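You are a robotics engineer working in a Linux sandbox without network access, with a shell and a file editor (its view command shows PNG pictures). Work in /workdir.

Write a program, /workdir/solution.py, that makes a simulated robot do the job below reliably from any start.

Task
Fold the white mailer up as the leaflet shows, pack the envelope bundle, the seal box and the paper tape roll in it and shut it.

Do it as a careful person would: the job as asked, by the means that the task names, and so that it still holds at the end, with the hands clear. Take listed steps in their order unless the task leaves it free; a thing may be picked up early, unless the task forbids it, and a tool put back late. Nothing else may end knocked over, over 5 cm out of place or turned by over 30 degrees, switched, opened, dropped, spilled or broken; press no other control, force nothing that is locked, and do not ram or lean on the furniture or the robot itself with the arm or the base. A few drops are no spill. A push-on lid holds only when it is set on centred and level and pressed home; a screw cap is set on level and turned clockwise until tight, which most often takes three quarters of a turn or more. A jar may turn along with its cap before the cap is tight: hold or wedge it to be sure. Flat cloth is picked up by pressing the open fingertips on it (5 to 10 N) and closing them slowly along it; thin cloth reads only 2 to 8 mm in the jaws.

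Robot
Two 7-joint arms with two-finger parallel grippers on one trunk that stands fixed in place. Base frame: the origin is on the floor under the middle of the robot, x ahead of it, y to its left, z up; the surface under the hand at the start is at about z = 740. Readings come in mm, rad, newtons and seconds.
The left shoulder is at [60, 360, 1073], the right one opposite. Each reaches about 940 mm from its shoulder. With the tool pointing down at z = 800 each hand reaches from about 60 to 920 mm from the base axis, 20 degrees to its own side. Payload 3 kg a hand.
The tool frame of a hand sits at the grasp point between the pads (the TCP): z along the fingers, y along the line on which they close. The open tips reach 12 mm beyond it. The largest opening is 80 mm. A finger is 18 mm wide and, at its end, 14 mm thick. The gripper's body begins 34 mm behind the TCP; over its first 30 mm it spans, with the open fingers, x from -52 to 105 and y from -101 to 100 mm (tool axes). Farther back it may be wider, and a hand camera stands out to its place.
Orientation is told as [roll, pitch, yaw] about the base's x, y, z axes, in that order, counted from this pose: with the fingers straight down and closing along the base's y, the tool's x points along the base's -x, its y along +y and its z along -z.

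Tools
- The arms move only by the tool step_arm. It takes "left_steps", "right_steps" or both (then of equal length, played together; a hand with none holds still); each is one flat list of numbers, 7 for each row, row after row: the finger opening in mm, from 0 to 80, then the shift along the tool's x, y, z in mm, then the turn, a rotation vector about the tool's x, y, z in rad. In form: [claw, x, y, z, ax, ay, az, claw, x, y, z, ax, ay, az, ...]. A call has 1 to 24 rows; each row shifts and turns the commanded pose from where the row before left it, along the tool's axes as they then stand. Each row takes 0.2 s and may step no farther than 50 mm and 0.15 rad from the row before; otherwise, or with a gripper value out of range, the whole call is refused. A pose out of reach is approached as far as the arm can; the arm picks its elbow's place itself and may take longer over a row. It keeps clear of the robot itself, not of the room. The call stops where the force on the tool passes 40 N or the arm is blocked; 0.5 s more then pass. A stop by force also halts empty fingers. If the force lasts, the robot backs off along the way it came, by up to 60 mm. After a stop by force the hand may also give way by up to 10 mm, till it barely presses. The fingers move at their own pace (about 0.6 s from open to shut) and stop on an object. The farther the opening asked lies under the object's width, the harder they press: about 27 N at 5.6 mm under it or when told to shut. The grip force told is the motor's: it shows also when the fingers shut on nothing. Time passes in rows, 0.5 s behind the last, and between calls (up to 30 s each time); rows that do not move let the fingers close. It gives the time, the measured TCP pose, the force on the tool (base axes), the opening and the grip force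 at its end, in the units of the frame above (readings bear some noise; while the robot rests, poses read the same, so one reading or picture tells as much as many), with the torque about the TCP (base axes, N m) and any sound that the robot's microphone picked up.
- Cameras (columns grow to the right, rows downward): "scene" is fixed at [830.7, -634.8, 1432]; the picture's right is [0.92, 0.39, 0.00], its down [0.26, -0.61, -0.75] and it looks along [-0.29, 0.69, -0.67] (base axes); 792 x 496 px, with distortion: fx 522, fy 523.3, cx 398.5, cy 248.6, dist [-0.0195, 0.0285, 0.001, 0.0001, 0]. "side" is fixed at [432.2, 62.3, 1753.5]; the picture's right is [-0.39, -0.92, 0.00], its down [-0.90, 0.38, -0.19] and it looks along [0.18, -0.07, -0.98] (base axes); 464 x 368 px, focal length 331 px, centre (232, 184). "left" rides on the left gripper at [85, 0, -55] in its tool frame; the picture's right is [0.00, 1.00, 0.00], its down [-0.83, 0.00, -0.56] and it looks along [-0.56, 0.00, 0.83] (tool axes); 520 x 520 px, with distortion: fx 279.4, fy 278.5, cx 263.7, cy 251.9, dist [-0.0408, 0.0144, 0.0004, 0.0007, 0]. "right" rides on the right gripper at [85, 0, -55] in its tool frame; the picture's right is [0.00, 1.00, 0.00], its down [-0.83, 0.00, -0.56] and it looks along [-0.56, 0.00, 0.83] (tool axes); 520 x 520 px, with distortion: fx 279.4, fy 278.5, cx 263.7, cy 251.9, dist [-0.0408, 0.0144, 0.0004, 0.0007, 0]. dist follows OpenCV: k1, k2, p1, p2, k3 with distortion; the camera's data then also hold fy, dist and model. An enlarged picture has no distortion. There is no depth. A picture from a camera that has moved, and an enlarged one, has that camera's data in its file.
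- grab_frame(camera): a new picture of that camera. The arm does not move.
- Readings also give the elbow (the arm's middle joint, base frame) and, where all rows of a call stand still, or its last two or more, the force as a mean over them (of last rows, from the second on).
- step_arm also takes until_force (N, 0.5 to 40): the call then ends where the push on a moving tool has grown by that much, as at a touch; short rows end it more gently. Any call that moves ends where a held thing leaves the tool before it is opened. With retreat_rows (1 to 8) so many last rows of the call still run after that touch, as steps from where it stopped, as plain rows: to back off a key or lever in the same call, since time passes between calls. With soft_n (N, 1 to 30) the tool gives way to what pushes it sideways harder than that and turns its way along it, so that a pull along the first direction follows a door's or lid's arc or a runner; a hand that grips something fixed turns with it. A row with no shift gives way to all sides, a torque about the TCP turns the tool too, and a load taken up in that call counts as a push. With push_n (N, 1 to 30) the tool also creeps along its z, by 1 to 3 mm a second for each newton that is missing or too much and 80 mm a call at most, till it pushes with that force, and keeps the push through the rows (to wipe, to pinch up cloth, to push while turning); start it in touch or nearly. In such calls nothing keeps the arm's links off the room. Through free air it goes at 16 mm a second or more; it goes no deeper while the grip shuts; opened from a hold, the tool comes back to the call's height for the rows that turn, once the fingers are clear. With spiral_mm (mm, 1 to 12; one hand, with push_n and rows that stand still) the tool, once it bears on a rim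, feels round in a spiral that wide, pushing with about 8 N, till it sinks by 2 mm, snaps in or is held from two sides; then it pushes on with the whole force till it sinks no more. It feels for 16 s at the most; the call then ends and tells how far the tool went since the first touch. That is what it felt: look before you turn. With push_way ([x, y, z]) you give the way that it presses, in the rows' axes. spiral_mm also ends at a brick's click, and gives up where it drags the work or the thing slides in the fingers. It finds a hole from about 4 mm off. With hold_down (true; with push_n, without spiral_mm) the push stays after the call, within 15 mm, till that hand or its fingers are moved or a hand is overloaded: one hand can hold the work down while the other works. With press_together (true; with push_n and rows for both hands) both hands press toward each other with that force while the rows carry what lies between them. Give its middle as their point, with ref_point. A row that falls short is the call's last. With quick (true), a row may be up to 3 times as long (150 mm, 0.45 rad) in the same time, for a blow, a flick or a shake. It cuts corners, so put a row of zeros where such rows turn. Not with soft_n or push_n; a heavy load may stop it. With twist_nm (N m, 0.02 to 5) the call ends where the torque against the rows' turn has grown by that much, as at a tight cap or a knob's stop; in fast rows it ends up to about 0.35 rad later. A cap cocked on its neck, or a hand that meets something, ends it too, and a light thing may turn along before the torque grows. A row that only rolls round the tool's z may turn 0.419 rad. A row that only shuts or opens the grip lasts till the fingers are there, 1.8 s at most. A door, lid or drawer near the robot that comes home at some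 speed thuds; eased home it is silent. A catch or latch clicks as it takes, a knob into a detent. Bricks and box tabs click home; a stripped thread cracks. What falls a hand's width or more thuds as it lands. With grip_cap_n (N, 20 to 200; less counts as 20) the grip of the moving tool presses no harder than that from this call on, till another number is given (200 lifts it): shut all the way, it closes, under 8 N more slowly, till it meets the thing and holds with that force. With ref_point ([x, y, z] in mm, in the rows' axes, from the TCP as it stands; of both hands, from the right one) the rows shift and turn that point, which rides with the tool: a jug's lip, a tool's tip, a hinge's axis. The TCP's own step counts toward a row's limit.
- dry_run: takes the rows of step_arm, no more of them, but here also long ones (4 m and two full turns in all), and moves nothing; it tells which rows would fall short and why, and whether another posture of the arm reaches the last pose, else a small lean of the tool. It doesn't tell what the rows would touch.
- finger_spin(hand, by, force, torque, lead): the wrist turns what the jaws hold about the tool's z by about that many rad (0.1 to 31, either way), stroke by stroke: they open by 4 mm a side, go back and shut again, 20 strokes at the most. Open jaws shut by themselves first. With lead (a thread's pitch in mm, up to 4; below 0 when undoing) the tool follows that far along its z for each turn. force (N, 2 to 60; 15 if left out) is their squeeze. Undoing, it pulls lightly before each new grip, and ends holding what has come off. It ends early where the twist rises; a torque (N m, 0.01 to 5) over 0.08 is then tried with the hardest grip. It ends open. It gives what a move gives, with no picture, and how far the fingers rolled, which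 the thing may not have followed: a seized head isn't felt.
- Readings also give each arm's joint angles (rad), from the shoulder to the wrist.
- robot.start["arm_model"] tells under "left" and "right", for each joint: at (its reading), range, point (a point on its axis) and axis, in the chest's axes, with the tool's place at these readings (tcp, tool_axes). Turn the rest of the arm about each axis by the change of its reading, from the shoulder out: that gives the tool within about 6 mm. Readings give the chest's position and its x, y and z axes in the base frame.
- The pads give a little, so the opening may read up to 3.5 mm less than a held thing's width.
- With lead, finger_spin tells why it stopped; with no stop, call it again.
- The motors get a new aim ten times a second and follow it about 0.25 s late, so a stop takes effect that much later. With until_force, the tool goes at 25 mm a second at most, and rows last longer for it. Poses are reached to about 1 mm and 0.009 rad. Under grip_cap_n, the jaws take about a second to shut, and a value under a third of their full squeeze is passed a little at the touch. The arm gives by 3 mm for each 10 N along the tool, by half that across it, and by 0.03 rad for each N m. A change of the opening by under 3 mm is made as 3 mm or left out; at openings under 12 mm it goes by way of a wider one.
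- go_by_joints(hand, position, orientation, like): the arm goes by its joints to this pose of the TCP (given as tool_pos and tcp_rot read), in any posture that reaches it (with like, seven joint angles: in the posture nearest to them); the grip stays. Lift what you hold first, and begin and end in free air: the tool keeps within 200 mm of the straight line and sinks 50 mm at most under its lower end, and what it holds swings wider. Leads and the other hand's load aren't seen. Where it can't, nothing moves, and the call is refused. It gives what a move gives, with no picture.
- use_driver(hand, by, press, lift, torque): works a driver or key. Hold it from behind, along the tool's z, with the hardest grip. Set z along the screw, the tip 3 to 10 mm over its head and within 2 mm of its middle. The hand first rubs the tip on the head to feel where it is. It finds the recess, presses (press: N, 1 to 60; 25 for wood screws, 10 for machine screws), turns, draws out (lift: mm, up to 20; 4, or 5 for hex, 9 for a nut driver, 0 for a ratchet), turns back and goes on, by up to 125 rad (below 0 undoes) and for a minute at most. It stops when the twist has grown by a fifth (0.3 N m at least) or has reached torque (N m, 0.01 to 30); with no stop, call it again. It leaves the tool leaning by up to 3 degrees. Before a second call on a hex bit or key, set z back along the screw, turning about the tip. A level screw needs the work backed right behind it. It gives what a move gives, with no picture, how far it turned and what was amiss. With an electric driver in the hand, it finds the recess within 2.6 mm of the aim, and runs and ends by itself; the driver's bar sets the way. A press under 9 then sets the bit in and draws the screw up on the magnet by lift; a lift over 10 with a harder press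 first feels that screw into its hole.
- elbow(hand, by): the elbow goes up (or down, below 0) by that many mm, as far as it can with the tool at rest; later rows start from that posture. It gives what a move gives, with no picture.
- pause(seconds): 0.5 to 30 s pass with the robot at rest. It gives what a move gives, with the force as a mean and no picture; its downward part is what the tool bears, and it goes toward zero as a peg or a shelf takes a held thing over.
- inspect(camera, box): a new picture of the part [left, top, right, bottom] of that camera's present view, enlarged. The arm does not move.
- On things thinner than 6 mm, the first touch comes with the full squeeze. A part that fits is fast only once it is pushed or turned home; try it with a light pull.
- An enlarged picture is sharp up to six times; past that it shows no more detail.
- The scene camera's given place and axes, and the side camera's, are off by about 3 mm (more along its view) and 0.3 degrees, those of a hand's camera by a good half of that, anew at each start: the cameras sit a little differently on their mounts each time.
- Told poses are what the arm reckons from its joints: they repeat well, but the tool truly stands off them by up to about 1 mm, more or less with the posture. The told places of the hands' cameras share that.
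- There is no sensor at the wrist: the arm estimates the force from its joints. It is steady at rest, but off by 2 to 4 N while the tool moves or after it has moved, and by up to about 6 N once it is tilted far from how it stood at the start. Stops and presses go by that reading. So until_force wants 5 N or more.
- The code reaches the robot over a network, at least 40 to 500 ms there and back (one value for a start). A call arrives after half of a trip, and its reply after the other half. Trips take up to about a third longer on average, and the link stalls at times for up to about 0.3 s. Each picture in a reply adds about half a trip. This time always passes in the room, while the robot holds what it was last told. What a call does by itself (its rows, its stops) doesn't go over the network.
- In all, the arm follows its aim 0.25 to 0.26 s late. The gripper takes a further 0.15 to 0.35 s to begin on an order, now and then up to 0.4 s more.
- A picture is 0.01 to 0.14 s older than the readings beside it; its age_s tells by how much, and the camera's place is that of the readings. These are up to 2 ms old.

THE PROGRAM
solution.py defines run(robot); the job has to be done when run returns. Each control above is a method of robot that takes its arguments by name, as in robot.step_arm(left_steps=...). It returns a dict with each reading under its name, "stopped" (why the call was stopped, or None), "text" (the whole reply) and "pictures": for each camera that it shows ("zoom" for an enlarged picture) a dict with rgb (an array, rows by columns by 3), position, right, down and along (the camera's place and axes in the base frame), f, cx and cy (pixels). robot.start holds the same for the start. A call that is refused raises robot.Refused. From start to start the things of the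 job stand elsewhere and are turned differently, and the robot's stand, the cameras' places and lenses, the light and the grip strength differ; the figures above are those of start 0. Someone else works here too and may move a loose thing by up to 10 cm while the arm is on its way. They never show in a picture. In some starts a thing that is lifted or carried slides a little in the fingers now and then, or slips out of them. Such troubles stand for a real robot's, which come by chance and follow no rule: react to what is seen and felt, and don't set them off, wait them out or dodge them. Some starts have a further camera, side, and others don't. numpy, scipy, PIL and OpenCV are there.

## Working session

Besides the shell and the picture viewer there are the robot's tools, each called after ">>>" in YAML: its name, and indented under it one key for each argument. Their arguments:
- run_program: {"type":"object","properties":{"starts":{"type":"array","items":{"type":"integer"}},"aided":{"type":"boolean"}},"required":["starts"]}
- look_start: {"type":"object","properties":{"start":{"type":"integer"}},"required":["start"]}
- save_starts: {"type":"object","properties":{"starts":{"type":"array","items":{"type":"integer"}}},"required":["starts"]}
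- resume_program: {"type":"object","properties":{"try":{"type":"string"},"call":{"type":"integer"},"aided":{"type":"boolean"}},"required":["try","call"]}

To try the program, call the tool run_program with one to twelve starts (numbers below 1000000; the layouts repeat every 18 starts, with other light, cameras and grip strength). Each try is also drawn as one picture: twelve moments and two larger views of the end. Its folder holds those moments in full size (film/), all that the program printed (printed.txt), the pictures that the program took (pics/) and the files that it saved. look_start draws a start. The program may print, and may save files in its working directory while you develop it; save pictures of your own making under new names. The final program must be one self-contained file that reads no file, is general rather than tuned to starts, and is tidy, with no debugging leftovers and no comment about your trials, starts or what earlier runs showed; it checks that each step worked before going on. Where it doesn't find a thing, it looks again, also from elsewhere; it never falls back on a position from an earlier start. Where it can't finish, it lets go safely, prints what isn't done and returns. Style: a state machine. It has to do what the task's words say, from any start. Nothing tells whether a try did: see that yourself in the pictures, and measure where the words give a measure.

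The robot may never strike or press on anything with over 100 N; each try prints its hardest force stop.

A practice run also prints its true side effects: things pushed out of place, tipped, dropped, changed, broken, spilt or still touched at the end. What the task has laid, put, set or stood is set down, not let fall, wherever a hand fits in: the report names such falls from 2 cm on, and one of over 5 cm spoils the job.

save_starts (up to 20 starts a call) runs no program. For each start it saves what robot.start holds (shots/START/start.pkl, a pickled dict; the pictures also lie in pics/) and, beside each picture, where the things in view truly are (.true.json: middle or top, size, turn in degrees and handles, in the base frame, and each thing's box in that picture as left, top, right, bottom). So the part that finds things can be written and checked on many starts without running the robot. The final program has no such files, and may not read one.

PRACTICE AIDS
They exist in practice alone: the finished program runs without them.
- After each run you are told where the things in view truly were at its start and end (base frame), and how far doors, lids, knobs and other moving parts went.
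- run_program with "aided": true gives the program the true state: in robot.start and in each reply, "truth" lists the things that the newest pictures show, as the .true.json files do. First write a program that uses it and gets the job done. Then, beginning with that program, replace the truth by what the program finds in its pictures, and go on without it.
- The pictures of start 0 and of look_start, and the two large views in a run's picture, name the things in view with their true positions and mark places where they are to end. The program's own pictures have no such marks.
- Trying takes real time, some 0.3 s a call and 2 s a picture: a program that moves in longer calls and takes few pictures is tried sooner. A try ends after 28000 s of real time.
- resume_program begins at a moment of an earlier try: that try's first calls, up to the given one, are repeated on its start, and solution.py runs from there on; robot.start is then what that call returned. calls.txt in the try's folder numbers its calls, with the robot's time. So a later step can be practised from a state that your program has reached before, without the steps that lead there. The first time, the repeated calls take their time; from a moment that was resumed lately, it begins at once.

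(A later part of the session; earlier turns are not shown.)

>>> run_program:
  starts: [306,307,308,309,310,311,312,313,314,315,316,317]

```text
start 306: the program ran to its end; ended at 1032 s after 505 calls; force stops 2, the hardest at 40 N; side effects: none; picture: runs/062_start306/film.png
truly, at the start (base frame, mm): white mailer middle [577.0, 17.0, 742.0], turned -116.0 degrees; envelope bundle middle [601.0, 285.0, 748.0], turned -61.0 degrees; white mailer inside top [580.0, 15.0, 743.0], turned -116.0 degrees; seal box middle [457.0, 253.0, 748.0], turned 26.0 degrees; paper tape roll middle [612.0, -287.0, 748.0], turned 27.0 degrees; white mailer left front ear middle [548.0, 145.0, 742.0], turned to -0.0 degrees (shut 90.0, open 0.0); white mailer left inner wall middle [657.0, 183.0, 741.0], turned to -0.0 degrees (shut 90.0, open 0.0); white mailer left wall top middle [642.0, 152.0, 741.0], turned to -0.0 degrees (shut 90.0, open 0.0); white mailer left outer wall middle [627.0, 121.0, 742.0], turned to -0.0 degrees (shut 90.0, open 0.0); white mailer front wall middle [502.0, 53.0, 742.0], turned to 0.0 degrees (shut 90.0, open 0.0); white mailer left back ear middle [695.0, 74.0, 741.0], turned to 0.0 degrees (shut 90.0, open 0.0); white mailer right inner wall middle [497.0, -148.0, 742.0], turned to -0.0 degrees (shut 90.0, open 0.0); gusset envelope left flap middle [600.0, -380.0, 741.0], turned to -0.0 degrees (shut 90.0, open 0.0); white mailer right back ear middle [606.0, -111.0, 741.0], turned to 0.0 degrees (shut 90.0, open 0.0); white mailer right wall top middle [512.0, -118.0, 742.0], turned to -0.0 degrees (shut 90.0, open 0.0); white mailer right lid wing middle [683.0, -140.0, 741.0], turned to 0.0 degrees (shut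 90.0, open 0.0)
truly, at the end (base frame, mm): white mailer middle [534.0, -47.0, 741.0], turned -95.0 degrees; envelope bundle middle [537.0, -49.0, 751.0], turned -96.0 degrees; white mailer inside top [538.0, -48.0, 743.0], turned -95.0 degrees; seal box middle [528.0, -47.0, 768.0], turned 84.0 degrees; paper tape roll middle [529.0, -46.0, 784.0], turned -8.0 degrees; gusset envelope bottom flap middle [483.0, -500.0, 741.0], turned to 0.0 degrees (shut 90.0, open 0.0); gusset envelope bottom gusset middle [531.0, -500.0, 741.0], turned to 0.0 degrees (shut 90.0, open 0.0); gusset envelope left flap middle [600.0, -380.0, 741.0], turned to -0.0 degrees (shut 90.0, open 0.0); gusset envelope left gusset middle [600.0, -410.0, 741.0], turned to -0.0 degrees (shut 90.0, open 0.0); white mailer right wall top middle [527.0, -127.0, 805.0], turned to 87.7 degrees (shut 90.0, open 0.0); gusset envelope middle [600.0, -500.0, 741.0], turned -90.0 degrees; white mailer left wall top middle [541.0, 33.0, 805.0], turned to 89.8 degrees (shut 90.0, open 0.0); white mailer left front ear middle [512.0, 35.0, 772.0], turned to 89.4 degrees (shut 90.0, open 0.0); white mailer right outer wall middle [527.0, -130.0, 773.0], turned to 89.6 degrees (shut 90.0, open 0.0); white mailer right front ear middle [498.0, -125.0, 772.0], turned to 89.4 degrees (shut 90.0, open 0.0); white mailer left outer wall middle [541.0, 36.0, 773.0], turned to 89.6 degrees (shut 90.0, open 0.0)
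truly, parts that move: white mailer left front ear turns from 90 (shut) to 0 (open) degrees: -0 at the start, -13 to 156.5 on the way, 89.4 at the end; white mailer left inner wall turns from 90 (shut) to 0 (open) degrees: -0 at the start, -0.8 to 109.9 on the way, 89.5 at the end; white mailer left wall top turns from 90 (shut) to 0 (open) degrees: -0 at the start, -0 to 90.9 on the way, 89.8 at the end; white mailer left outer wall turns from 90 (shut) to 0 (open) degrees: -0 at the start, -0 to 90.4 on the way, 89.6 at the end; white mailer front wall turns from 90 (shut) to 0 (open) degrees: 0 at the start, 0 to 142.7 on the way, 89.4 at the end; white mailer left back ear turns from 90 (shut) to 0 (open) degrees: 0 at the start, -40.8 to 153.8 on the way, 89.5 at the end; white mailer right inner wall turns from 90 (shut) to 0 (open) degrees: -0 at the start, -0.7 to 109.2 on the way, 91.7 at the end; gusset envelope left flap turns from 90 (shut) to 0 (open) degrees: -0 at the start, -0 to -0 on the way, -0 at the end
The mailer is folded, packed and shut.

start 307: the program ran to its end; ended at 1242 s after 551 calls; force stops 0; side effects: none; picture: runs/062_start307/film.png
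truly, at the start (base frame, mm): white mailer middle [687.0, -93.0, 741.0], turned 114.0 degrees; envelope bundle middle [528.0, 138.0, 748.0], turned 48.0 degrees; white mailer inside top [683.0, -94.0, 743.0], turned 114.0 degrees; seal box middle [698.0, 150.0, 748.0], turned -8.0 degrees; paper tape roll middle [697.0, -407.0, 748.0], turned 1.0 degrees; white mailer right inner wall middle [612.0, 75.0, 741.0], turned to -0.0 degrees (shut 90.0, open 0.0); white mailer tuck flap middle [466.0, -191.0, 741.0], turned to -0.0 degrees (shut 90.0, open 0.0); white mailer right wall top middle [626.0, 44.0, 741.0], turned to -0.0 degrees (shut 90.0, open 0.0); white mailer lid middle [537.0, -159.0, 741.0], turned to -0.0 degrees (shut 90.0, open 0.0); white mailer left lid wing middle [576.0, -246.0, 741.0], turned to 0.0 degrees (shut 90.0, open 0.0); white mailer right outer wall middle [640.0, 12.0, 741.0], turned to -0.0 degrees (shut 90.0, open 0.0); white mailer right back ear middle [571.0, -32.0, 741.0], turned to 0.0 degrees (shut 90.0, open 0.0); white mailer right lid wing middle [498.0, -72.0, 741.0], turned to 0.0 degrees (shut 90.0, open 0.0); white mailer back wall middle [611.0, -126.0, 741.0], turned to -0.0 degrees (shut 90.0, open 0.0); white mailer left back ear middle [654.0, -219.0, 741.0], turned to 0.0 degrees (shut 90.0, open 0.0); white mailer right front ear middle [720.0, 34.0, 741.0], turned to -0.0 degrees (shut 90.0, open 0.0)
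truly, at the end (base frame, mm): white mailer middle [540.0, -87.0, 741.0], turned -93.0 degrees; envelope bundle middle [545.0, -88.0, 751.0], turned 86.0 degrees; white mailer inside top [544.0, -87.0, 743.0], turned -93.0 degrees; seal box middle [535.0, -87.0, 768.0], turned -4.0 degrees; paper tape roll middle [538.0, -86.0, 784.0], turned -50.0 degrees; white mailer right wall top middle [535.0, -167.0, 805.0], turned to 87.2 degrees (shut 90.0, open 0.0); white mailer left wall top middle [544.0, -7.0, 805.0], turned to 89.1 degrees (shut 90.0, open 0.0); gusset envelope bottom flap middle [533.0, -600.0, 741.0], turned to 0.0 degrees (shut 90.0, open 0.0); gusset envelope left flap middle [649.0, -481.0, 741.0], turned to -0.0 degrees (shut 90.0, open 0.0); gusset envelope left gusset middle [649.0, -510.0, 741.0], turned to -0.0 degrees (shut 90.0, open 0.0); white mailer left front ear middle [515.0, -5.0, 772.0], turned to 89.4 degrees (shut 90.0, open 0.0); white mailer right front ear middle [506.0, -165.0, 772.0], turned to 89.4 degrees (shut 90.0, open 0.0); gusset envelope bottom gusset middle [581.0, -600.0, 741.0], turned to 0.0 degrees (shut 90.0, open 0.0); white mailer right outer wall middle [535.0, -170.0, 773.0], turned to 89.6 degrees (shut 90.0, open 0.0); white mailer left outer wall middle [545.0, -4.0, 773.0], turned to 89.6 degrees (shut 90.0, open 0.0); white mailer right inner wall middle [535.0, -163.0, 774.0], turned to 92.1 degrees (shut 90.0, open 0.0)
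truly, parts that move: white mailer right inner wall turns from 90 (shut) to 0 (open) degrees: -0 at the start, -0.7 to 110.1 on the way, 92.1 at the end; white mailer tuck flap turns from 90 (shut) to 0 (open) degrees: -0 at the start, -1.7 to 115.6 on the way, 88.8 at the end; white mailer right wall top turns from 90 (shut) to 0 (open) degrees: -0 at the start, -0.5 to 89.1 on the way, 87.2 at the end; white mailer lid turns from 90 (shut) to 0 (open) degrees: -0 at the start, -42.4 to 90.9 on the way, 90.8 at the end; white mailer left lid wing turns from 90 (shut) to 0 (open) degrees: 0 at the start, 0 to 168.3 on the way, 97.8 at the end; white mailer right outer wall turns from 90 (shut) to 0 (open) degrees: -0 at the start, -0.1 to 90.4 on the way, 89.6 at the end; white mailer right back ear turns from 90 (shut) to 0 (open) degrees: 0 at the start, -42 to 148.1 on the way, 89.5 at the end; white mailer right lid wing turns from 90 (shut) to 0 (open) degrees: 0 at the start, 0 to 164.9 on the way, 95.6 at the end
While packing the three things: the jaws do not hold the thing.
The mailer is folded, packed and shut.

start 308: the program ran to its end; ended at 1035 s after 493 calls; force stops 0; side effects: none; picture: runs/062_start308/film.png
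truly, at the start (base frame, mm): white mailer middle [558.0, -100.0, 741.0], turned -93.0 degrees; envelope bundle middle [657.0, 190.0, 748.0], turned -80.0 degrees; white mailer inside top [562.0, -101.0, 743.0], turned -93.0 degrees; seal box middle [758.0, 138.0, 748.0], turned 129.0 degrees; paper tape roll middle [695.0, -286.0, 748.0], turned 103.0 degrees; white mailer right inner wall middle [547.0, -284.0, 741.0], turned to -0.0 degrees (shut 90.0, open 0.0); white mailer right wall top middle [549.0, -250.0, 741.0], turned to -0.0 degrees (shut 90.0, open 0.0); white mailer right outer wall middle [551.0, -215.0, 741.0], turned to -0.0 degrees (shut 90.0, open 0.0); white mailer right back ear middle [634.0, -208.0, 741.0], turned to 0.0 degrees (shut 90.0, open 0.0); white mailer right front ear middle [471.0, -198.0, 741.0], turned to -0.0 degrees (shut 90.0, open 0.0); white mailer left inner wall middle [569.0, 83.0, 741.0], turned to -0.0 degrees (shut 90.0, open 0.0); gusset envelope left flap middle [650.0, -480.0, 741.0], turned to -0.0 degrees (shut 90.0, open 0.0); white mailer left wall top middle [567.0, 49.0, 741.0], turned to -0.0 degrees (shut 90.0, open 0.0); white mailer right lid wing middle [717.0, -205.0, 741.0], turned to 0.0 degrees (shut 90.0, open 0.0); gusset envelope left gusset middle [650.0, -510.0, 741.0], turned to -0.0 degrees (shut 90.0, open 0.0); white mailer left outer wall middle [565.0, 14.0, 741.0], turned to -0.0 degrees (shut 90.0, open 0.0)
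truly, at the end (base frame, mm): white mailer middle [536.0, -166.0, 741.0], turned -95.0 degrees; envelope bundle middle [542.0, -167.0, 751.0], turned -95.0 degrees; white mailer inside top [540.0, -166.0, 743.0], turned -95.0 degrees; seal box middle [530.0, -166.0, 768.0], turned 176.0 degrees; paper tape roll middle [534.0, -166.0, 784.0], turned 70.0 degrees; gusset envelope bottom flap middle [533.0, -600.0, 741.0], turned to 0.0 degrees (shut 90.0, open 0.0); gusset envelope bottom gusset middle [581.0, -600.0, 741.0], turned to 0.0 degrees (shut 90.0, open 0.0); white mailer right wall top middle [530.0, -246.0, 805.0], turned to 88.8 degrees (shut 90.0, open 0.0); white mailer left wall top middle [543.0, -86.0, 805.0], turned to 86.6 degrees (shut 90.0, open 0.0); gusset envelope left gusset middle [650.0, -510.0, 741.0], turned to -0.0 degrees (shut 90.0, open 0.0); gusset envelope left flap middle [650.0, -480.0, 741.0], turned to -0.0 degrees (shut 90.0, open 0.0); white mailer left front ear middle [514.0, -83.0, 772.0], turned to 89.4 degrees (shut 90.0, open 0.0); white mailer right front ear middle [500.0, -243.0, 772.0], turned to 89.4 degrees (shut 90.0, open 0.0); white mailer right outer wall middle [529.0, -249.0, 773.0], turned to 89.6 degrees (shut 90.0, open 0.0); gusset envelope middle [650.0, -600.0, 741.0], turned -90.0 degrees; white mailer left outer wall middle [543.0, -82.0, 773.0], turned to 89.6 degrees (shut 90.0, open 0.0)
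truly, parts that move: white mailer right inner wall turns from 90 (shut) to 0 (open) degrees: -0 at the start, -1.6 to 109.6 on the way, 90.5 at the end; white mailer right wall top turns from 90 (shut) to 0 (open) degrees: -0 at the start, -0 to 90.8 on the way, 88.8 at the end; white mailer right outer wall turns from 90 (shut) to 0 (open) degrees: -0 at the start, -0 to 90.4 on the way, 89.6 at the end; white mailer right back ear turns from 90 (shut) to 0 (open) degrees: 0 at the start, -40.4 to 152.7 on the way, 89.5 at the end; white mailer right front ear turns from 90 (shut) to 0 (open) degrees: -0 at the start, -14.3 to 153.2 on the way, 89.4 at the end; white mailer left inner wall turns from 90 (shut) to 0 (open) degrees: -0 at the start, -0.7 to 110.5 on the way, 92.7 at the end; gusset envelope left flap turns from 90 (shut) to 0 (open) degrees: -0 at the start, -0 to -0 on the way, -0 at the end; white mailer left wall top turns from 90 (shut) to 0 (open) degrees: -0 at the start, -0.5 to 88.7 on the way, 86.6 at the end
The mailer is folded, packed and shut.

start 309: the program ran to its end; ended at 1113 s after 496 calls; force stops 0; side effects: none; picture: runs/062_start309/film.png
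truly, at the start (base frame, mm): white mailer middle [667.0, -82.0, 741.0], turned 77.0 degrees; envelope bundle middle [720.0, 293.0, 748.0], turned 150.0 degrees; white mailer inside top [663.0, -81.0, 743.0], turned 77.0 degrees; seal box middle [466.0, 148.0, 748.0], turned 116.0 degrees; paper tape roll middle [523.0, -330.0, 748.0], turned 87.0 degrees; white mailer right inner wall middle [707.0, 97.0, 741.0], turned to -0.0 degrees (shut 90.0, open 0.0); white mailer right wall top middle [700.0, 64.0, 741.0], turned to -0.0 degrees (shut 90.0, open 0.0); white mailer right back ear middle [610.0, 36.0, 741.0], turned to 0.0 degrees (shut 90.0, open 0.0); white mailer right outer wall middle [692.0, 30.0, 741.0], turned to -0.0 degrees (shut 90.0, open 0.0); white mailer right lid wing middle [528.0, 47.0, 741.0], turned to 0.0 degrees (shut 90.0, open 0.0); white mailer left lid wing middle [486.0, -139.0, 741.0], turned to 0.0 degrees (shut 90.0, open 0.0); white mailer left back ear middle [565.0, -164.0, 741.0], turned to 0.0 degrees (shut 90.0, open 0.0); white mailer left inner wall middle [627.0, -261.0, 741.0], turned to -0.0 degrees (shut 90.0, open 0.0); white mailer left wall top middle [634.0, -228.0, 741.0], turned to -0.0 degrees (shut 90.0, open 0.0); white mailer right front ear middle [769.0, 0.0, 741.0], turned to -0.0 degrees (shut 90.0, open 0.0); white mailer left outer wall middle [642.0, -194.0, 741.0], turned to -0.0 degrees (shut 90.0, open 0.0)
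truly, at the end (base frame, mm): white mailer middle [535.0, -28.0, 741.0], turned -95.0 degrees; white mailer inside top [539.0, -28.0, 743.0], turned -95.0 degrees; seal box middle [530.0, -27.0, 768.0], turned 175.0 degrees; paper tape roll middle [533.0, -27.0, 784.0], turned 52.0 degrees; gusset envelope left flap middle [600.0, -430.0, 741.0], turned to -0.0 degrees (shut 90.0, open 0.0); gusset envelope left gusset middle [600.0, -460.0, 741.0], turned to -0.0 degrees (shut 90.0, open 0.0); white mailer right wall top middle [529.0, -108.0, 805.0], turned to 89.4 degrees (shut 90.0, open 0.0); gusset envelope bottom flap middle [483.0, -550.0, 741.0], turned to 0.0 degrees (shut 90.0, open 0.0); white mailer left wall top middle [542.0, 52.0, 805.0], turned to 88.9 degrees (shut 90.0, open 0.0); gusset envelope bottom gusset middle [531.0, -550.0, 741.0], turned to 0.0 degrees (shut 90.0, open 0.0); white mailer left front ear middle [513.0, 55.0, 772.0], turned to 89.4 degrees (shut 90.0, open 0.0); white mailer right front ear middle [500.0, -105.0, 772.0], turned to 89.4 degrees (shut 90.0, open 0.0); white mailer right outer wall middle [529.0, -111.0, 773.0], turned to 89.6 degrees (shut 90.0, open 0.0); white mailer left outer wall middle [542.0, 56.0, 773.0], turned to 89.6 degrees (shut 90.0, open 0.0); white mailer right inner wall middle [529.0, -104.0, 774.0], turned to 90.0 degrees (shut 90.0, open 0.0); white mailer right lid wing middle [532.0, -97.0, 779.0], turned to 97.5 degrees (shut 90.0, open 0.0)
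truly, parts that move: white mailer right inner wall turns from 90 (shut) to 0 (open) degrees: -0 at the start, -0.7 to 108.9 on the way, 90 at the end; white mailer right wall top turns from 90 (shut) to 0 (open) degrees: -0 at the start, -0 to 91.1 on the way, 89.4 at the end; white mailer right back ear turns from 90 (shut) to 0 (open) degrees: 0 at the start, -43.8 to 155.6 on the way, 89.5 at the end; white mailer right outer wall turns from 90 (shut) to 0 (open) degrees: -0 at the start, -0 to 90.4 on the way, 89.6 at the end; white mailer right lid wing turns from 90 (shut) to 0 (open) degrees: 0 at the start, 0 to 170.6 on the way, 97.5 at the end; white mailer left lid wing turns from 90 (shut) to 0 (open) degrees: 0 at the start, 0 to 168.6 on the way, 97.6 at the end; white mailer left back ear turns from 90 (shut) to 0 (open) degrees: 0 at the start, -43.8 to 149.7 on the way, 89.5 at the end; white mailer left inner wall turns from 90 (shut) to 0 (open) degrees: -0 at the start, -0.7 to 108.5 on the way, 90.4 at the end
The mailer is folded, packed and shut.

start 310: the program ran to its end; ended at 1042 s after 493 calls; force stops 1, the hardest at 40 N; side effects: none; picture: runs/062_start310/film.png
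truly, at the start (base frame, mm): white mailer middle [555.0, 56.0, 741.0], turned -126.0 degrees; envelope bundle middle [474.0, 328.0, 748.0], turned -80.0 degrees; white mailer inside top [558.0, 53.0, 743.0], turned -126.0 degrees; seal box middle [692.0, 292.0, 748.0], turned -76.0 degrees; paper tape roll middle [467.0, -226.0, 748.0], turned 12.0 degrees; white mailer left front ear middle [550.0, 187.0, 741.0], turned to -0.0 degrees (shut 90.0, open 0.0); white mailer left inner wall middle [663.0, 204.0, 741.0], turned to -0.0 degrees (shut 90.0, open 0.0); white mailer left wall top middle [643.0, 177.0, 741.0], turned to -0.0 degrees (shut 90.0, open 0.0); white mailer left outer wall middle [623.0, 149.0, 741.0], turned to -0.0 degrees (shut 90.0, open 0.0); white mailer front wall middle [488.0, 104.0, 741.0], turned to 0.0 degrees (shut 90.0, open 0.0); white mailer left back ear middle [681.0, 91.0, 741.0], turned to 0.0 degrees (shut 90.0, open 0.0); white mailer right lid wing middle [632.0, -118.0, 741.0], turned to 0.0 degrees (shut 90.0, open 0.0); white mailer tuck flap middle [751.0, -87.0, 741.0], turned to -0.0 degrees (shut 90.0, open 0.0); white mailer lid middle [688.0, -41.0, 741.0], turned to -0.0 degrees (shut 90.0, open 0.0); white mailer right back ear middle [561.0, -75.0, 741.0], turned to 0.0 degrees (shut 90.0, open 0.0); white mailer right front ear middle [429.0, 21.0, 741.0], turned to -0.0 degrees (shut 90.0, open 0.0)
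truly, at the end (base frame, mm): white mailer middle [534.0, 28.0, 741.0], turned -84.0 degrees; envelope bundle middle [539.0, 29.0, 751.0], turned -86.0 degrees; white mailer inside top [538.0, 29.0, 743.0], turned -84.0 degrees; seal box middle [528.0, 28.0, 768.0], turned -84.0 degrees; paper tape roll middle [528.0, 27.0, 784.0], turned -10.0 degrees; gusset envelope bottom flap middle [483.0, -450.0, 741.0], turned to 0.0 degrees (shut 90.0, open 0.0); gusset envelope left flap middle [600.0, -330.0, 741.0], turned to -0.0 degrees (shut 90.0, open 0.0); gusset envelope left gusset middle [600.0, -360.0, 741.0], turned to -0.0 degrees (shut 90.0, open 0.0); gusset envelope bottom gusset middle [531.0, -450.0, 741.0], turned to 0.0 degrees (shut 90.0, open 0.0); white mailer left wall top middle [526.0, 108.0, 805.0], turned to 88.2 degrees (shut 90.0, open 0.0); white mailer right wall top middle [542.0, -51.0, 805.0], turned to 87.3 degrees (shut 90.0, open 0.0); gusset envelope middle [600.0, -450.0, 741.0], turned -90.0 degrees; white mailer right front ear middle [513.0, -54.0, 772.0], turned to 89.4 degrees (shut 90.0, open 0.0); white mailer left outer wall middle [525.0, 112.0, 773.0], turned to 89.6 degrees (shut 90.0, open 0.0); white mailer left front ear middle [496.0, 105.0, 772.0], turned to 89.4 degrees (shut 90.0, open 0.0); white mailer right outer wall middle [543.0, -55.0, 773.0], turned to 89.6 degrees (shut 90.0, open 0.0)
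truly, parts that move: white mailer left front ear turns from 90 (shut) to 0 (open) degrees: -0 at the start, -13 to 156 on the way, 89.4 at the end; white mailer left inner wall turns from 90 (shut) to 0 (open) degrees: -0 at the start, -0.8 to 108.1 on the way, 91.1 at the end; white mailer left wall top turns from 90 (shut) to 0 (open) degrees: -0 at the start, -0 to 89.7 on the way, 88.2 at the end; white mailer left outer wall turns from 90 (shut) to 0 (open) degrees: -0 at the start, -0 to 90.4 on the way, 89.6 at the end; white mailer front wall turns from 90 (shut) to 0 (open) degrees: 0 at the start, 0 to 142.7 on the way, 89.4 at the end; white mailer left back ear turns from 90 (shut) to 0 (open) degrees: 0 at the start, -44.3 to 154.4 on the way, 89.5 at the end; white mailer right lid wing turns from 90 (shut) to 0 (open) degrees: 0 at the start, 0 to 165 on the way, 95.1 at the end; white mailer tuck flap turns from 90 (shut) to 0 (open) degrees: -0 at the start, -1.7 to 117.3 on the way, 89 at the end
The mailer is folded, packed and shut.

start 311: the program ran to its end; ended at 1107 s after 495 calls; force stops 2, the hardest at 40 N; side effects: none; picture: runs/062_start311/film.png
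truly, at the start (base frame, mm): white mailer middle [645.0, -19.0, 741.0], turned -175.0 degrees; envelope bundle middle [509.0, 253.0, 748.0], turned 90.0 degrees; white mailer inside top [645.0, -23.0, 743.0], turned -175.0 degrees; seal box middle [735.0, 184.0, 748.0], turned -41.0 degrees; paper tape roll middle [490.0, -314.0, 748.0], turned -21.0 degrees; white mailer right lid wing middle [566.0, -192.0, 741.0], turned to 0.0 degrees (shut 90.0, open 0.0); white mailer right front ear middle [535.0, 52.0, 741.0], turned to -0.0 degrees (shut 90.0, open 0.0); gusset envelope left flap middle [600.0, -380.0, 741.0], turned to -0.0 degrees (shut 90.0, open 0.0); white mailer front wall middle [637.0, 63.0, 741.0], turned to 0.0 degrees (shut 90.0, open 0.0); white mailer tuck flap middle [668.0, -260.0, 741.0], turned to -0.0 degrees (shut 90.0, open 0.0); white mailer right back ear middle [551.0, -110.0, 741.0], turned to 0.0 degrees (shut 90.0, open 0.0); white mailer lid middle [661.0, -183.0, 741.0], turned to -0.0 degrees (shut 90.0, open 0.0); gusset envelope left gusset middle [600.0, -410.0, 741.0], turned to -0.0 degrees (shut 90.0, open 0.0); white mailer right outer wall middle [531.0, -30.0, 741.0], turned to -0.0 degrees (shut 90.0, open 0.0); white mailer right wall top middle [496.0, -33.0, 741.0], turned to -0.0 degrees (shut 90.0, open 0.0); white mailer back wall middle [653.0, -102.0, 741.0], turned to -0.0 degrees (shut 90.0, open 0.0)
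truly, at the end (base frame, mm): white mailer middle [531.0, -63.0, 741.0], turned -91.0 degrees; envelope bundle middle [535.0, -62.0, 751.0], turned 89.0 degrees; white mailer inside top [535.0, -63.0, 743.0], turned -91.0 degrees; seal box middle [523.0, -62.0, 768.0], turned -1.0 degrees; paper tape roll middle [526.0, -61.0, 784.0], turned -52.0 degrees; gusset envelope bottom flap middle [483.0, -500.0, 741.0], turned to 0.0 degrees (shut 90.0, open 0.0); gusset envelope bottom gusset middle [531.0, -500.0, 741.0], turned to 0.0 degrees (shut 90.0, open 0.0); gusset envelope left flap middle [600.0, -380.0, 741.0], turned to -0.0 degrees (shut 90.0, open 0.0); gusset envelope left gusset middle [600.0, -410.0, 741.0], turned to -0.0 degrees (shut 90.0, open 0.0); gusset envelope middle [600.0, -500.0, 741.0], turned -90.0 degrees; white mailer right wall top middle [529.0, -143.0, 805.0], turned to 87.1 degrees (shut 90.0, open 0.0); white mailer left wall top middle [533.0, 17.0, 805.0], turned to 89.2 degrees (shut 90.0, open 0.0); white mailer left front ear middle [504.0, 18.0, 772.0], turned to 89.5 degrees (shut 90.0, open 0.0); white mailer right front ear middle [500.0, -142.0, 772.0], turned to 89.4 degrees (shut 90.0, open 0.0); white mailer right outer wall middle [529.0, -146.0, 773.0], turned to 89.6 degrees (shut 90.0, open 0.0); white mailer left outer wall middle [533.0, 21.0, 773.0], turned to 89.6 degrees (shut 90.0, open 0.0)
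truly, parts that move: white mailer right lid wing turns from 90 (shut) to 0 (open) degrees: 0 at the start, 0 to 169.5 on the way, 98.2 at the end; white mailer right front ear turns from 90 (shut) to 0 (open) degrees: -0 at the start, -14.9 to 155.9 on the way, 89.4 at the end; gusset envelope left flap turns from 90 (shut) to 0 (open) degrees: -0 at the start, -0 to -0 on the way, -0 at the end; white mailer front wall turns from 90 (shut) to 0 (open) degrees: 0 at the start, 0 to 143.6 on the way, 89.3 at the end; white mailer tuck flap turns from 90 (shut) to 0 (open) degrees: -0 at the start, -1.7 to 115.6 on the way, 88.1 at the end; white mailer right back ear turns from 90 (shut) to 0 (open) degrees: 0 at the start, -38.9 to 149 on the way, 89.5 at the end; white mailer lid turns from 90 (shut) to 0 (open) degrees: -0 at the start, -42.5 to 91.5 on the way, 91.5 at the end; gusset envelope left gusset turns from 90 (shut) to 0 (open) degrees: -0 at the start, -0 to -0 on the way, -0 at the end
The mailer is folded, packed and shut.

start 312: the program ran to its end; ended at 949 s after 495 calls; force stops 1, the hardest at 40 N; side effects: none; picture: runs/062_start312/film.png
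truly, at the start (base frame, mm): white mailer middle [650.0, -116.0, 741.0], turned -36.0 degrees; envelope bundle middle [696.0, 249.0, 748.0], turned 21.0 degrees; white mailer inside top [653.0, -112.0, 743.0], turned -36.0 degrees; seal box middle [488.0, 214.0, 748.0], turned 63.0 degrees; paper tape roll middle [545.0, -273.0, 748.0], turned -51.0 degrees; white mailer front wall middle [602.0, -183.0, 741.0], turned to 0.0 degrees (shut 90.0, open 0.0); white mailer left front ear middle [520.0, -121.0, 741.0], turned to -0.0 degrees (shut 90.0, open 0.0); gusset envelope left flap middle [599.0, -381.0, 741.0], turned to -0.0 degrees (shut 90.0, open 0.0); white mailer right front ear middle [686.0, -242.0, 741.0], turned to -0.0 degrees (shut 90.0, open 0.0); white mailer left outer wall middle [557.0, -48.0, 741.0], turned to -0.0 degrees (shut 90.0, open 0.0); gusset envelope left gusset middle [599.0, -410.0, 741.0], turned to -0.0 degrees (shut 90.0, open 0.0); white mailer left wall top middle [529.0, -28.0, 741.0], turned to -0.0 degrees (shut 90.0, open 0.0); white mailer left inner wall middle [502.0, -8.0, 741.0], turned to -0.0 degrees (shut 90.0, open 0.0); white mailer right outer wall middle [743.0, -183.0, 741.0], turned to -0.0 degrees (shut 90.0, open 0.0); white mailer left lid wing middle [670.0, 73.0, 741.0], turned to 0.0 degrees (shut 90.0, open 0.0); white mailer right wall top middle [772.0, -204.0, 741.0], turned to -0.0 degrees (shut 90.0, open 0.0)
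truly, at the end (base frame, mm): white mailer middle [537.0, -105.0, 741.0], turned -95.0 degrees; envelope bundle middle [541.0, -107.0, 751.0], turned 85.0 degrees; white mailer inside top [541.0, -106.0, 743.0], turned -95.0 degrees; seal box middle [531.0, -105.0, 768.0], turned 85.0 degrees; paper tape roll middle [533.0, -105.0, 784.0], turned -84.0 degrees; gusset envelope bottom flap middle [483.0, -500.0, 741.0], turned to 0.0 degrees (shut 90.0, open 0.0); gusset envelope bottom gusset middle [531.0, -500.0, 741.0], turned to 0.0 degrees (shut 90.0, open 0.0); gusset envelope left gusset middle [599.0, -410.0, 741.0], turned to -0.0 degrees (shut 90.0, open 0.0); gusset envelope left flap middle [599.0, -381.0, 741.0], turned to -0.0 degrees (shut 90.0, open 0.0); gusset envelope middle [599.0, -500.0, 741.0], turned -90.0 degrees; white mailer right wall top middle [530.0, -185.0, 805.0], turned to 88.2 degrees (shut 90.0, open 0.0); white mailer left wall top middle [543.0, -25.0, 805.0], turned to 86.6 degrees (shut 90.0, open 0.0); gusset envelope right gusset middle [599.0, -590.0, 741.0], turned to -0.0 degrees (shut 90.0, open 0.0); white mailer left front ear middle [514.0, -23.0, 772.0], turned to 89.4 degrees (shut 90.0, open 0.0); white mailer right front ear middle [501.0, -183.0, 772.0], turned to 89.4 degrees (shut 90.0, open 0.0); white mailer right outer wall middle [530.0, -188.0, 773.0], turned to 89.6 degrees (shut 90.0, open 0.0)
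truly, parts that move: white mailer front wall turns from 90 (shut) to 0 (open) degrees: 0 at the start, 0 to 143.3 on the way, 89.4 at the end; white mailer left front ear turns from 90 (shut) to 0 (open) degrees: -0 at the start, -14.3 to 155.3 on the way, 89.4 at the end; gusset envelope left flap turns from 90 (shut) to 0 (open) degrees: -0 at the start, -0 to -0 on the way, -0 at the end; white mailer right front ear turns from 90 (shut) to 0 (open) degrees: -0 at the start, -14.3 to 153.5 on the way, 89.4 at the end; white mailer left outer wall turns from 90 (shut) to 0 (open) degrees: -0 at the start, -0.4 to 90.4 on the way, 89.6 at the end; gusset envelope left gusset turns from 90 (shut) to 0 (open) degrees: -0 at the start, -0 to -0 on the way, -0 at the end; white mailer left wall top turns from 90 (shut) to 0 (open) degrees: -0 at the start, -0.5 to 88.8 on the way, 86.6 at the end; white mailer left inner wall turns from 90 (shut) to 0 (open) degrees: -0 at the start, -0.8 to 111.6 on the way, 92.7 at the end
The mailer is folded, packed and shut.

start 313: the program ran to its end; ended at 1021 s after 500 calls; force stops 0; side effects: none; picture: runs/062_start313/film.png
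truly, at the start (base frame, mm): white mailer middle [560.0, -76.0, 741.0], turned 43.0 degrees; envelope bundle middle [451.0, 211.0, 748.0], turned -114.0 degrees; white mailer inside top [557.0, -73.0, 743.0], turned 43.0 degrees; seal box middle [650.0, 170.0, 748.0], turned 24.0 degrees; paper tape roll middle [547.0, -310.0, 748.0], turned 22.0 degrees; white mailer right inner wall middle [695.0, 49.0, 741.0], turned to -0.0 degrees (shut 90.0, open 0.0); white mailer right back ear middle [580.0, 53.0, 741.0], turned to 0.0 degrees (shut 90.0, open 0.0); white mailer right wall top middle [670.0, 26.0, 741.0], turned to -0.0 degrees (shut 90.0, open 0.0); white mailer right lid wing middle [518.0, 109.0, 741.0], turned to 0.0 degrees (shut 90.0, open 0.0); white mailer right outer wall middle [644.0, 2.0, 741.0], turned to -0.0 degrees (shut 90.0, open 0.0); white mailer left front ear middle [540.0, -206.0, 741.0], turned to -0.0 degrees (shut 90.0, open 0.0); white mailer front wall middle [616.0, -137.0, 741.0], turned to 0.0 degrees (shut 90.0, open 0.0); white mailer left outer wall middle [476.0, -155.0, 741.0], turned to -0.0 degrees (shut 90.0, open 0.0); white mailer left wall top middle [450.0, -178.0, 741.0], turned to -0.0 degrees (shut 90.0, open 0.0); white mailer left inner wall middle [425.0, -201.0, 741.0], turned to -0.0 degrees (shut 90.0, open 0.0); white mailer right front ear middle [691.0, -66.0, 741.0], turned to -0.0 degrees (shut 90.0, open 0.0)
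truly, at the end (base frame, mm): white mailer middle [539.0, -125.0, 741.0], turned -91.0 degrees; envelope bundle middle [544.0, -125.0, 751.0], turned -91.0 degrees; white mailer inside top [543.0, -125.0, 743.0], turned -91.0 degrees; seal box middle [534.0, -125.0, 768.0], turned 89.0 degrees; paper tape roll middle [534.0, -124.0, 784.0], turned -9.0 degrees; gusset envelope left flap middle [550.0, -480.0, 741.0], turned to -0.0 degrees (shut 90.0, open 0.0); gusset envelope left gusset middle [550.0, -510.0, 741.0], turned to -0.0 degrees (shut 90.0, open 0.0); gusset envelope bottom flap middle [433.0, -600.0, 741.0], turned to 0.0 degrees (shut 90.0, open 0.0); gusset envelope bottom gusset middle [481.0, -600.0, 741.0], turned to 0.0 degrees (shut 90.0, open 0.0); gusset envelope middle [550.0, -600.0, 741.0], turned -90.0 degrees; white mailer right wall top middle [538.0, -205.0, 804.0], turned to 90.8 degrees (shut 90.0, open 0.0); white mailer left wall top middle [540.0, -45.0, 805.0], turned to 87.6 degrees (shut 90.0, open 0.0); white mailer right front ear middle [509.0, -205.0, 772.0], turned to 89.4 degrees (shut 90.0, open 0.0); gusset envelope top gusset middle [619.0, -600.0, 741.0], turned to 0.0 degrees (shut 90.0, open 0.0); white mailer left front ear middle [510.0, -44.0, 772.0], turned to 89.4 degrees (shut 90.0, open 0.0); white mailer right outer wall middle [538.0, -208.0, 773.0], turned to 89.6 degrees (shut 90.0, open 0.0)
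truly, parts that move: white mailer right inner wall turns from 90 (shut) to 0 (open) degrees: -0 at the start, -0.8 to 109.4 on the way, 88.5 at the end; white mailer right back ear turns from 90 (shut) to 0 (open) degrees: 0 at the start, -35.7 to 152.8 on the way, 89.5 at the end; white mailer right wall top turns from 90 (shut) to 0 (open) degrees: -0 at the start, -0 to 92.2 on the way, 90.8 at the end; white mailer right lid wing turns from 90 (shut) to 0 (open) degrees: 0 at the start, 0 to 170.7 on the way, 95.3 at the end; white mailer right outer wall turns from 90 (shut) to 0 (open) degrees: -0 at the start, -0 to 90.4 on the way, 89.6 at the end; white mailer left front ear turns from 90 (shut) to 0 (open) degrees: -0 at the start, -13.6 to 153.6 on the way, 89.4 at the end; white mailer front wall turns from 90 (shut) to 0 (open) degrees: 0 at the start, 0 to 143 on the way, 89.3 at the end; white mailer left outer wall turns from 90 (shut) to 0 (open) degrees: -0 at the start, -0.7 to 90.4 on the way, 89.6 at the end
The mailer is folded, packed and shut.

start 314: the program ran to its end; ended at 953 s after 478 calls; force stops 0; side effects: none; picture: runs/062_start314/film.png
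truly, at the start (base frame, mm): white mailer middle [547.0, -49.0, 741.0], turned -105.0 degrees; envelope bundle middle [545.0, 236.0, 748.0], turned 132.0 degrees; white mailer inside top [551.0, -50.0, 743.0], turned -105.0 degrees; seal box middle [717.0, 168.0, 748.0], turned -147.0 degrees; paper tape roll middle [730.0, -341.0, 748.0], turned 72.0 degrees; white mailer right back ear middle [599.0, -169.0, 741.0], turned to 0.0 degrees (shut 90.0, open 0.0); white mailer right lid wing middle [681.0, -184.0, 741.0], turned to 0.0 degrees (shut 90.0, open 0.0); white mailer left inner wall middle [595.0, 128.0, 741.0], turned to -0.0 degrees (shut 90.0, open 0.0); white mailer right inner wall middle [499.0, -226.0, 741.0], turned to -0.0 degrees (shut 90.0, open 0.0); white mailer right wall top middle [508.0, -194.0, 741.0], turned to -0.0 degrees (shut 90.0, open 0.0); white mailer left wall top middle [587.0, 96.0, 741.0], turned to -0.0 degrees (shut 90.0, open 0.0); white mailer right outer wall middle [517.0, -160.0, 741.0], turned to -0.0 degrees (shut 90.0, open 0.0); white mailer left outer wall middle [577.0, 62.0, 741.0], turned to -0.0 degrees (shut 90.0, open 0.0); white mailer left front ear middle [495.0, 71.0, 741.0], turned to -0.0 degrees (shut 90.0, open 0.0); white mailer back wall middle [627.0, -71.0, 741.0], turned to -0.0 degrees (shut 90.0, open 0.0); white mailer lid middle [706.0, -92.0, 741.0], turned to -0.0 degrees (shut 90.0, open 0.0)
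truly, at the end (base frame, mm): white mailer middle [533.0, -127.0, 741.0], turned -95.0 degrees; envelope bundle middle [538.0, -126.0, 751.0], turned 85.0 degrees; white mailer inside top [537.0, -127.0, 743.0], turned -95.0 degrees; seal box middle [530.0, -126.0, 768.0], turned 176.0 degrees; paper tape roll middle [528.0, -125.0, 784.0], turned 68.0 degrees; gusset envelope left flap middle [550.0, -480.0, 741.0], turned to -0.0 degrees (shut 90.0, open 0.0); gusset envelope left gusset middle [550.0, -510.0, 741.0], turned to -0.0 degrees (shut 90.0, open 0.0); gusset envelope bottom flap middle [433.0, -600.0, 741.0], turned to 0.0 degrees (shut 90.0, open 0.0); gusset envelope bottom gusset middle [481.0, -600.0, 741.0], turned to 0.0 degrees (shut 90.0, open 0.0); gusset envelope middle [550.0, -600.0, 741.0], turned -90.0 degrees; white mailer right wall top middle [526.0, -207.0, 805.0], turned to 90.4 degrees (shut 90.0, open 0.0); white mailer left wall top middle [540.0, -47.0, 805.0], turned to 87.0 degrees (shut 90.0, open 0.0); white mailer left front ear middle [511.0, -45.0, 772.0], turned to 89.4 degrees (shut 90.0, open 0.0); white mailer right outer wall middle [526.0, -210.0, 773.0], turned to 89.6 degrees (shut 90.0, open 0.0); gusset envelope top gusset middle [619.0, -600.0, 741.0], turned to 0.0 degrees (shut 90.0, open 0.0); white mailer right front ear middle [497.0, -204.0, 772.0], turned to 89.4 degrees (shut 90.0, open 0.0)
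truly, parts that move: white mailer right back ear turns from 90 (shut) to 0 (open) degrees: 0 at the start, -42 to 155.8 on the way, 89.5 at the end; white mailer right lid wing turns from 90 (shut) to 0 (open) degrees: 0 at the start, 0 to 166.7 on the way, 95.8 at the end; white mailer left inner wall turns from 90 (shut) to 0 (open) degrees: -0 at the start, -1.6 to 110 on the way, 92.4 at the end; white mailer right inner wall turns from 90 (shut) to 0 (open) degrees: -0 at the start, -0.7 to 109.1 on the way, 88.9 at the end; white mailer right wall top turns from 90 (shut) to 0 (open) degrees: -0 at the start, -0 to 92.2 on the way, 90.4 at the end; white mailer left wall top turns from 90 (shut) to 0 (open) degrees: -0 at the start, -0.7 to 89 on the way, 87 at the end; white mailer right outer wall turns from 90 (shut) to 0 (open) degrees: -0 at the start, -0 to 90.4 on the way, 89.6 at the end; white mailer left outer wall turns from 90 (shut) to 0 (open) degrees: -0 at the start, -0.5 to 90.4 on the way, 89.6 at the end
The mailer is folded, packed and shut.

start 315: the program ran to its end; ended at 1004 s after 537 calls; force stops 0; side effects: none; picture: runs/062_start315/film.png
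truly, at the start (base frame, mm): white mailer middle [576.0, 91.0, 741.0], turned -176.0 degrees; envelope bundle middle [497.0, 275.0, 748.0], turned 44.0 degrees; white mailer inside top [576.0, 87.0, 743.0], turned -176.0 degrees; seal box middle [700.0, 275.0, 748.0], turned 158.0 degrees; paper tape roll middle [504.0, -310.0, 748.0], turned 15.0 degrees; white mailer right lid wing middle [494.0, -80.0, 741.0], turned to 0.0 degrees (shut 90.0, open 0.0); white mailer lid middle [589.0, -73.0, 741.0], turned to -0.0 degrees (shut 90.0, open 0.0); white mailer tuck flap middle [595.0, -150.0, 741.0], turned to -0.0 degrees (shut 90.0, open 0.0); white mailer right back ear middle [480.0, 2.0, 741.0], turned to 0.0 degrees (shut 90.0, open 0.0); white mailer back wall middle [582.0, 8.0, 741.0], turned to -0.0 degrees (shut 90.0, open 0.0); white mailer left lid wing middle [684.0, -65.0, 741.0], turned to 0.0 degrees (shut 90.0, open 0.0); white mailer right outer wall middle [461.0, 82.0, 741.0], turned to -0.0 degrees (shut 90.0, open 0.0); white mailer right wall top middle [427.0, 79.0, 741.0], turned to -0.0 degrees (shut 90.0, open 0.0); white mailer right inner wall middle [393.0, 77.0, 741.0], turned to -0.0 degrees (shut 90.0, open 0.0); white mailer left back ear middle [685.0, 18.0, 741.0], turned to 0.0 degrees (shut 90.0, open 0.0); white mailer right front ear middle [467.0, 164.0, 741.0], turned to -0.0 degrees (shut 90.0, open 0.0)
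truly, at the end (base frame, mm): white mailer middle [545.0, -66.0, 741.0], turned -90.0 degrees; envelope bundle middle [551.0, -66.0, 751.0], turned 90.0 degrees; white mailer inside top [549.0, -66.0, 743.0], turned -90.0 degrees; seal box middle [539.0, -68.0, 768.0], turned -180.0 degrees; paper tape roll middle [540.0, -66.0, 784.0], turned -45.0 degrees; gusset envelope bottom flap middle [483.0, -500.0, 741.0], turned to 0.0 degrees (shut 90.0, open 0.0); gusset envelope bottom gusset middle [531.0, -500.0, 741.0], turned to 0.0 degrees (shut 90.0, open 0.0); gusset envelope left gusset middle [599.0, -410.0, 741.0], turned to -0.0 degrees (shut 90.0, open 0.0); gusset envelope left flap middle [599.0, -381.0, 741.0], turned to -0.0 degrees (shut 90.0, open 0.0); gusset envelope middle [599.0, -500.0, 741.0], turned -90.0 degrees; white mailer left wall top middle [545.0, 14.0, 805.0], turned to 88.5 degrees (shut 90.0, open 0.0); white mailer right wall top middle [545.0, -146.0, 805.0], turned to 87.0 degrees (shut 90.0, open 0.0); white mailer left front ear middle [516.0, 14.0, 772.0], turned to 89.4 degrees (shut 90.0, open 0.0); white mailer right front ear middle [515.0, -146.0, 772.0], turned to 89.4 degrees (shut 90.0, open 0.0); white mailer left outer wall middle [545.0, 18.0, 773.0], turned to 89.6 degrees (shut 90.0, open 0.0); white mailer right outer wall middle [545.0, -149.0, 773.0], turned to 89.6 degrees (shut 90.0, open 0.0)
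truly, parts that move: white mailer right lid wing turns from 90 (shut) to 0 (open) degrees: 0 at the start, 0 to 168.2 on the way, 96.2 at the end; white mailer lid turns from 90 (shut) to 0 (open) degrees: -0 at the start, -42.7 to 91.5 on the way, 91.5 at the end; white mailer tuck flap turns from 90 (shut) to 0 (open) degrees: -0 at the start, -1.4 to 115.6 on the way, 88.1 at the end; white mailer right back ear turns from 90 (shut) to 0 (open) degrees: 0 at the start, -42.4 to 149.2 on the way, 89.5 at the end; white mailer back wall turns from 90 (shut) to 0 (open) degrees: -0 at the start, -0 to 151.7 on the way, 91 at the end; white mailer left lid wing turns from 90 (shut) to 0 (open) degrees: 0 at the start, 0 to 169.4 on the way, 98 at the end; white mailer right outer wall turns from 90 (shut) to 0 (open) degrees: -0 at the start, -0.5 to 90.4 on the way, 89.6 at the end; white mailer right wall top turns from 90 (shut) to 0 (open) degrees: -0 at the start, -0.5 to 89.6 on the way, 87 at the end
The paper tape roll has slid in the fingers and is taken anew.
The mailer is folded, packed and shut.

start 316: the program ran to its end; ended at 1061 s after 517 calls; force stops 2, the hardest at 40 N; side effects: none; picture: runs/062_start316/film.png
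truly, at the start (base frame, mm): white mailer middle [476.0, -180.0, 741.0], turned -27.0 degrees; envelope bundle middle [484.0, 162.0, 748.0], turned 63.0 degrees; white mailer inside top [478.0, -177.0, 743.0], turned -27.0 degrees; seal box middle [642.0, 130.0, 748.0], turned 74.0 degrees; paper tape roll middle [462.0, -387.0, 748.0], turned 41.0 degrees; white mailer right front ear middle [530.0, -300.0, 741.0], turned to -0.0 degrees (shut 90.0, open 0.0); gusset envelope left flap middle [549.0, -481.0, 741.0], turned to -0.0 degrees (shut 90.0, open 0.0); white mailer tuck flap middle [587.0, 35.0, 741.0], turned to -0.0 degrees (shut 90.0, open 0.0); white mailer front wall middle [438.0, -254.0, 741.0], turned to 0.0 degrees (shut 90.0, open 0.0); gusset envelope left gusset middle [549.0, -510.0, 741.0], turned to -0.0 degrees (shut 90.0, open 0.0); white mailer right outer wall middle [578.0, -233.0, 741.0], turned to -0.0 degrees (shut 90.0, open 0.0); white mailer right wall top middle [609.0, -249.0, 741.0], turned to -0.0 degrees (shut 90.0, open 0.0); white mailer right inner wall middle [639.0, -265.0, 741.0], turned to -0.0 degrees (shut 90.0, open 0.0); white mailer lid middle [552.0, -34.0, 741.0], turned to -0.0 degrees (shut 90.0, open 0.0); white mailer right lid wing middle [636.0, -78.0, 741.0], turned to 0.0 degrees (shut 90.0, open 0.0); white mailer left lid wing middle [467.0, 10.0, 741.0], turned to 0.0 degrees (shut 90.0, open 0.0)
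truly, at the end (base frame, mm): white mailer middle [541.0, -65.0, 741.0], turned -91.0 degrees; envelope bundle middle [547.0, -66.0, 751.0], turned 88.0 degrees; white mailer inside top [545.0, -65.0, 743.0], turned -91.0 degrees; seal box middle [537.0, -65.0, 768.0], turned 89.0 degrees; paper tape roll middle [537.0, -65.0, 784.0], turned 11.0 degrees; gusset envelope left flap middle [549.0, -481.0, 741.0], turned to -0.0 degrees (shut 90.0, open 0.0); gusset envelope left gusset middle [549.0, -510.0, 741.0], turned to -0.0 degrees (shut 90.0, open 0.0); white mailer right wall top middle [540.0, -145.0, 805.0], turned to 89.8 degrees (shut 90.0, open 0.0); white mailer left wall top middle [543.0, 15.0, 805.0], turned to 87.9 degrees (shut 90.0, open 0.0); gusset envelope bottom flap middle [433.0, -600.0, 741.0], turned to 0.0 degrees (shut 90.0, open 0.0); gusset envelope bottom gusset middle [481.0, -600.0, 741.0], turned to 0.0 degrees (shut 90.0, open 0.0); white mailer left front ear middle [514.0, 16.0, 772.0], turned to 89.4 degrees (shut 90.0, open 0.0); white mailer right front ear middle [511.0, -144.0, 772.0], turned to 89.4 degrees (shut 90.0, open 0.0); white mailer right outer wall middle [540.0, -148.0, 773.0], turned to 89.6 degrees (shut 90.0, open 0.0); white mailer left outer wall middle [543.0, 19.0, 773.0], turned to 89.6 degrees (shut 90.0, open 0.0); gusset envelope middle [549.0, -600.0, 741.0], turned -90.0 degrees
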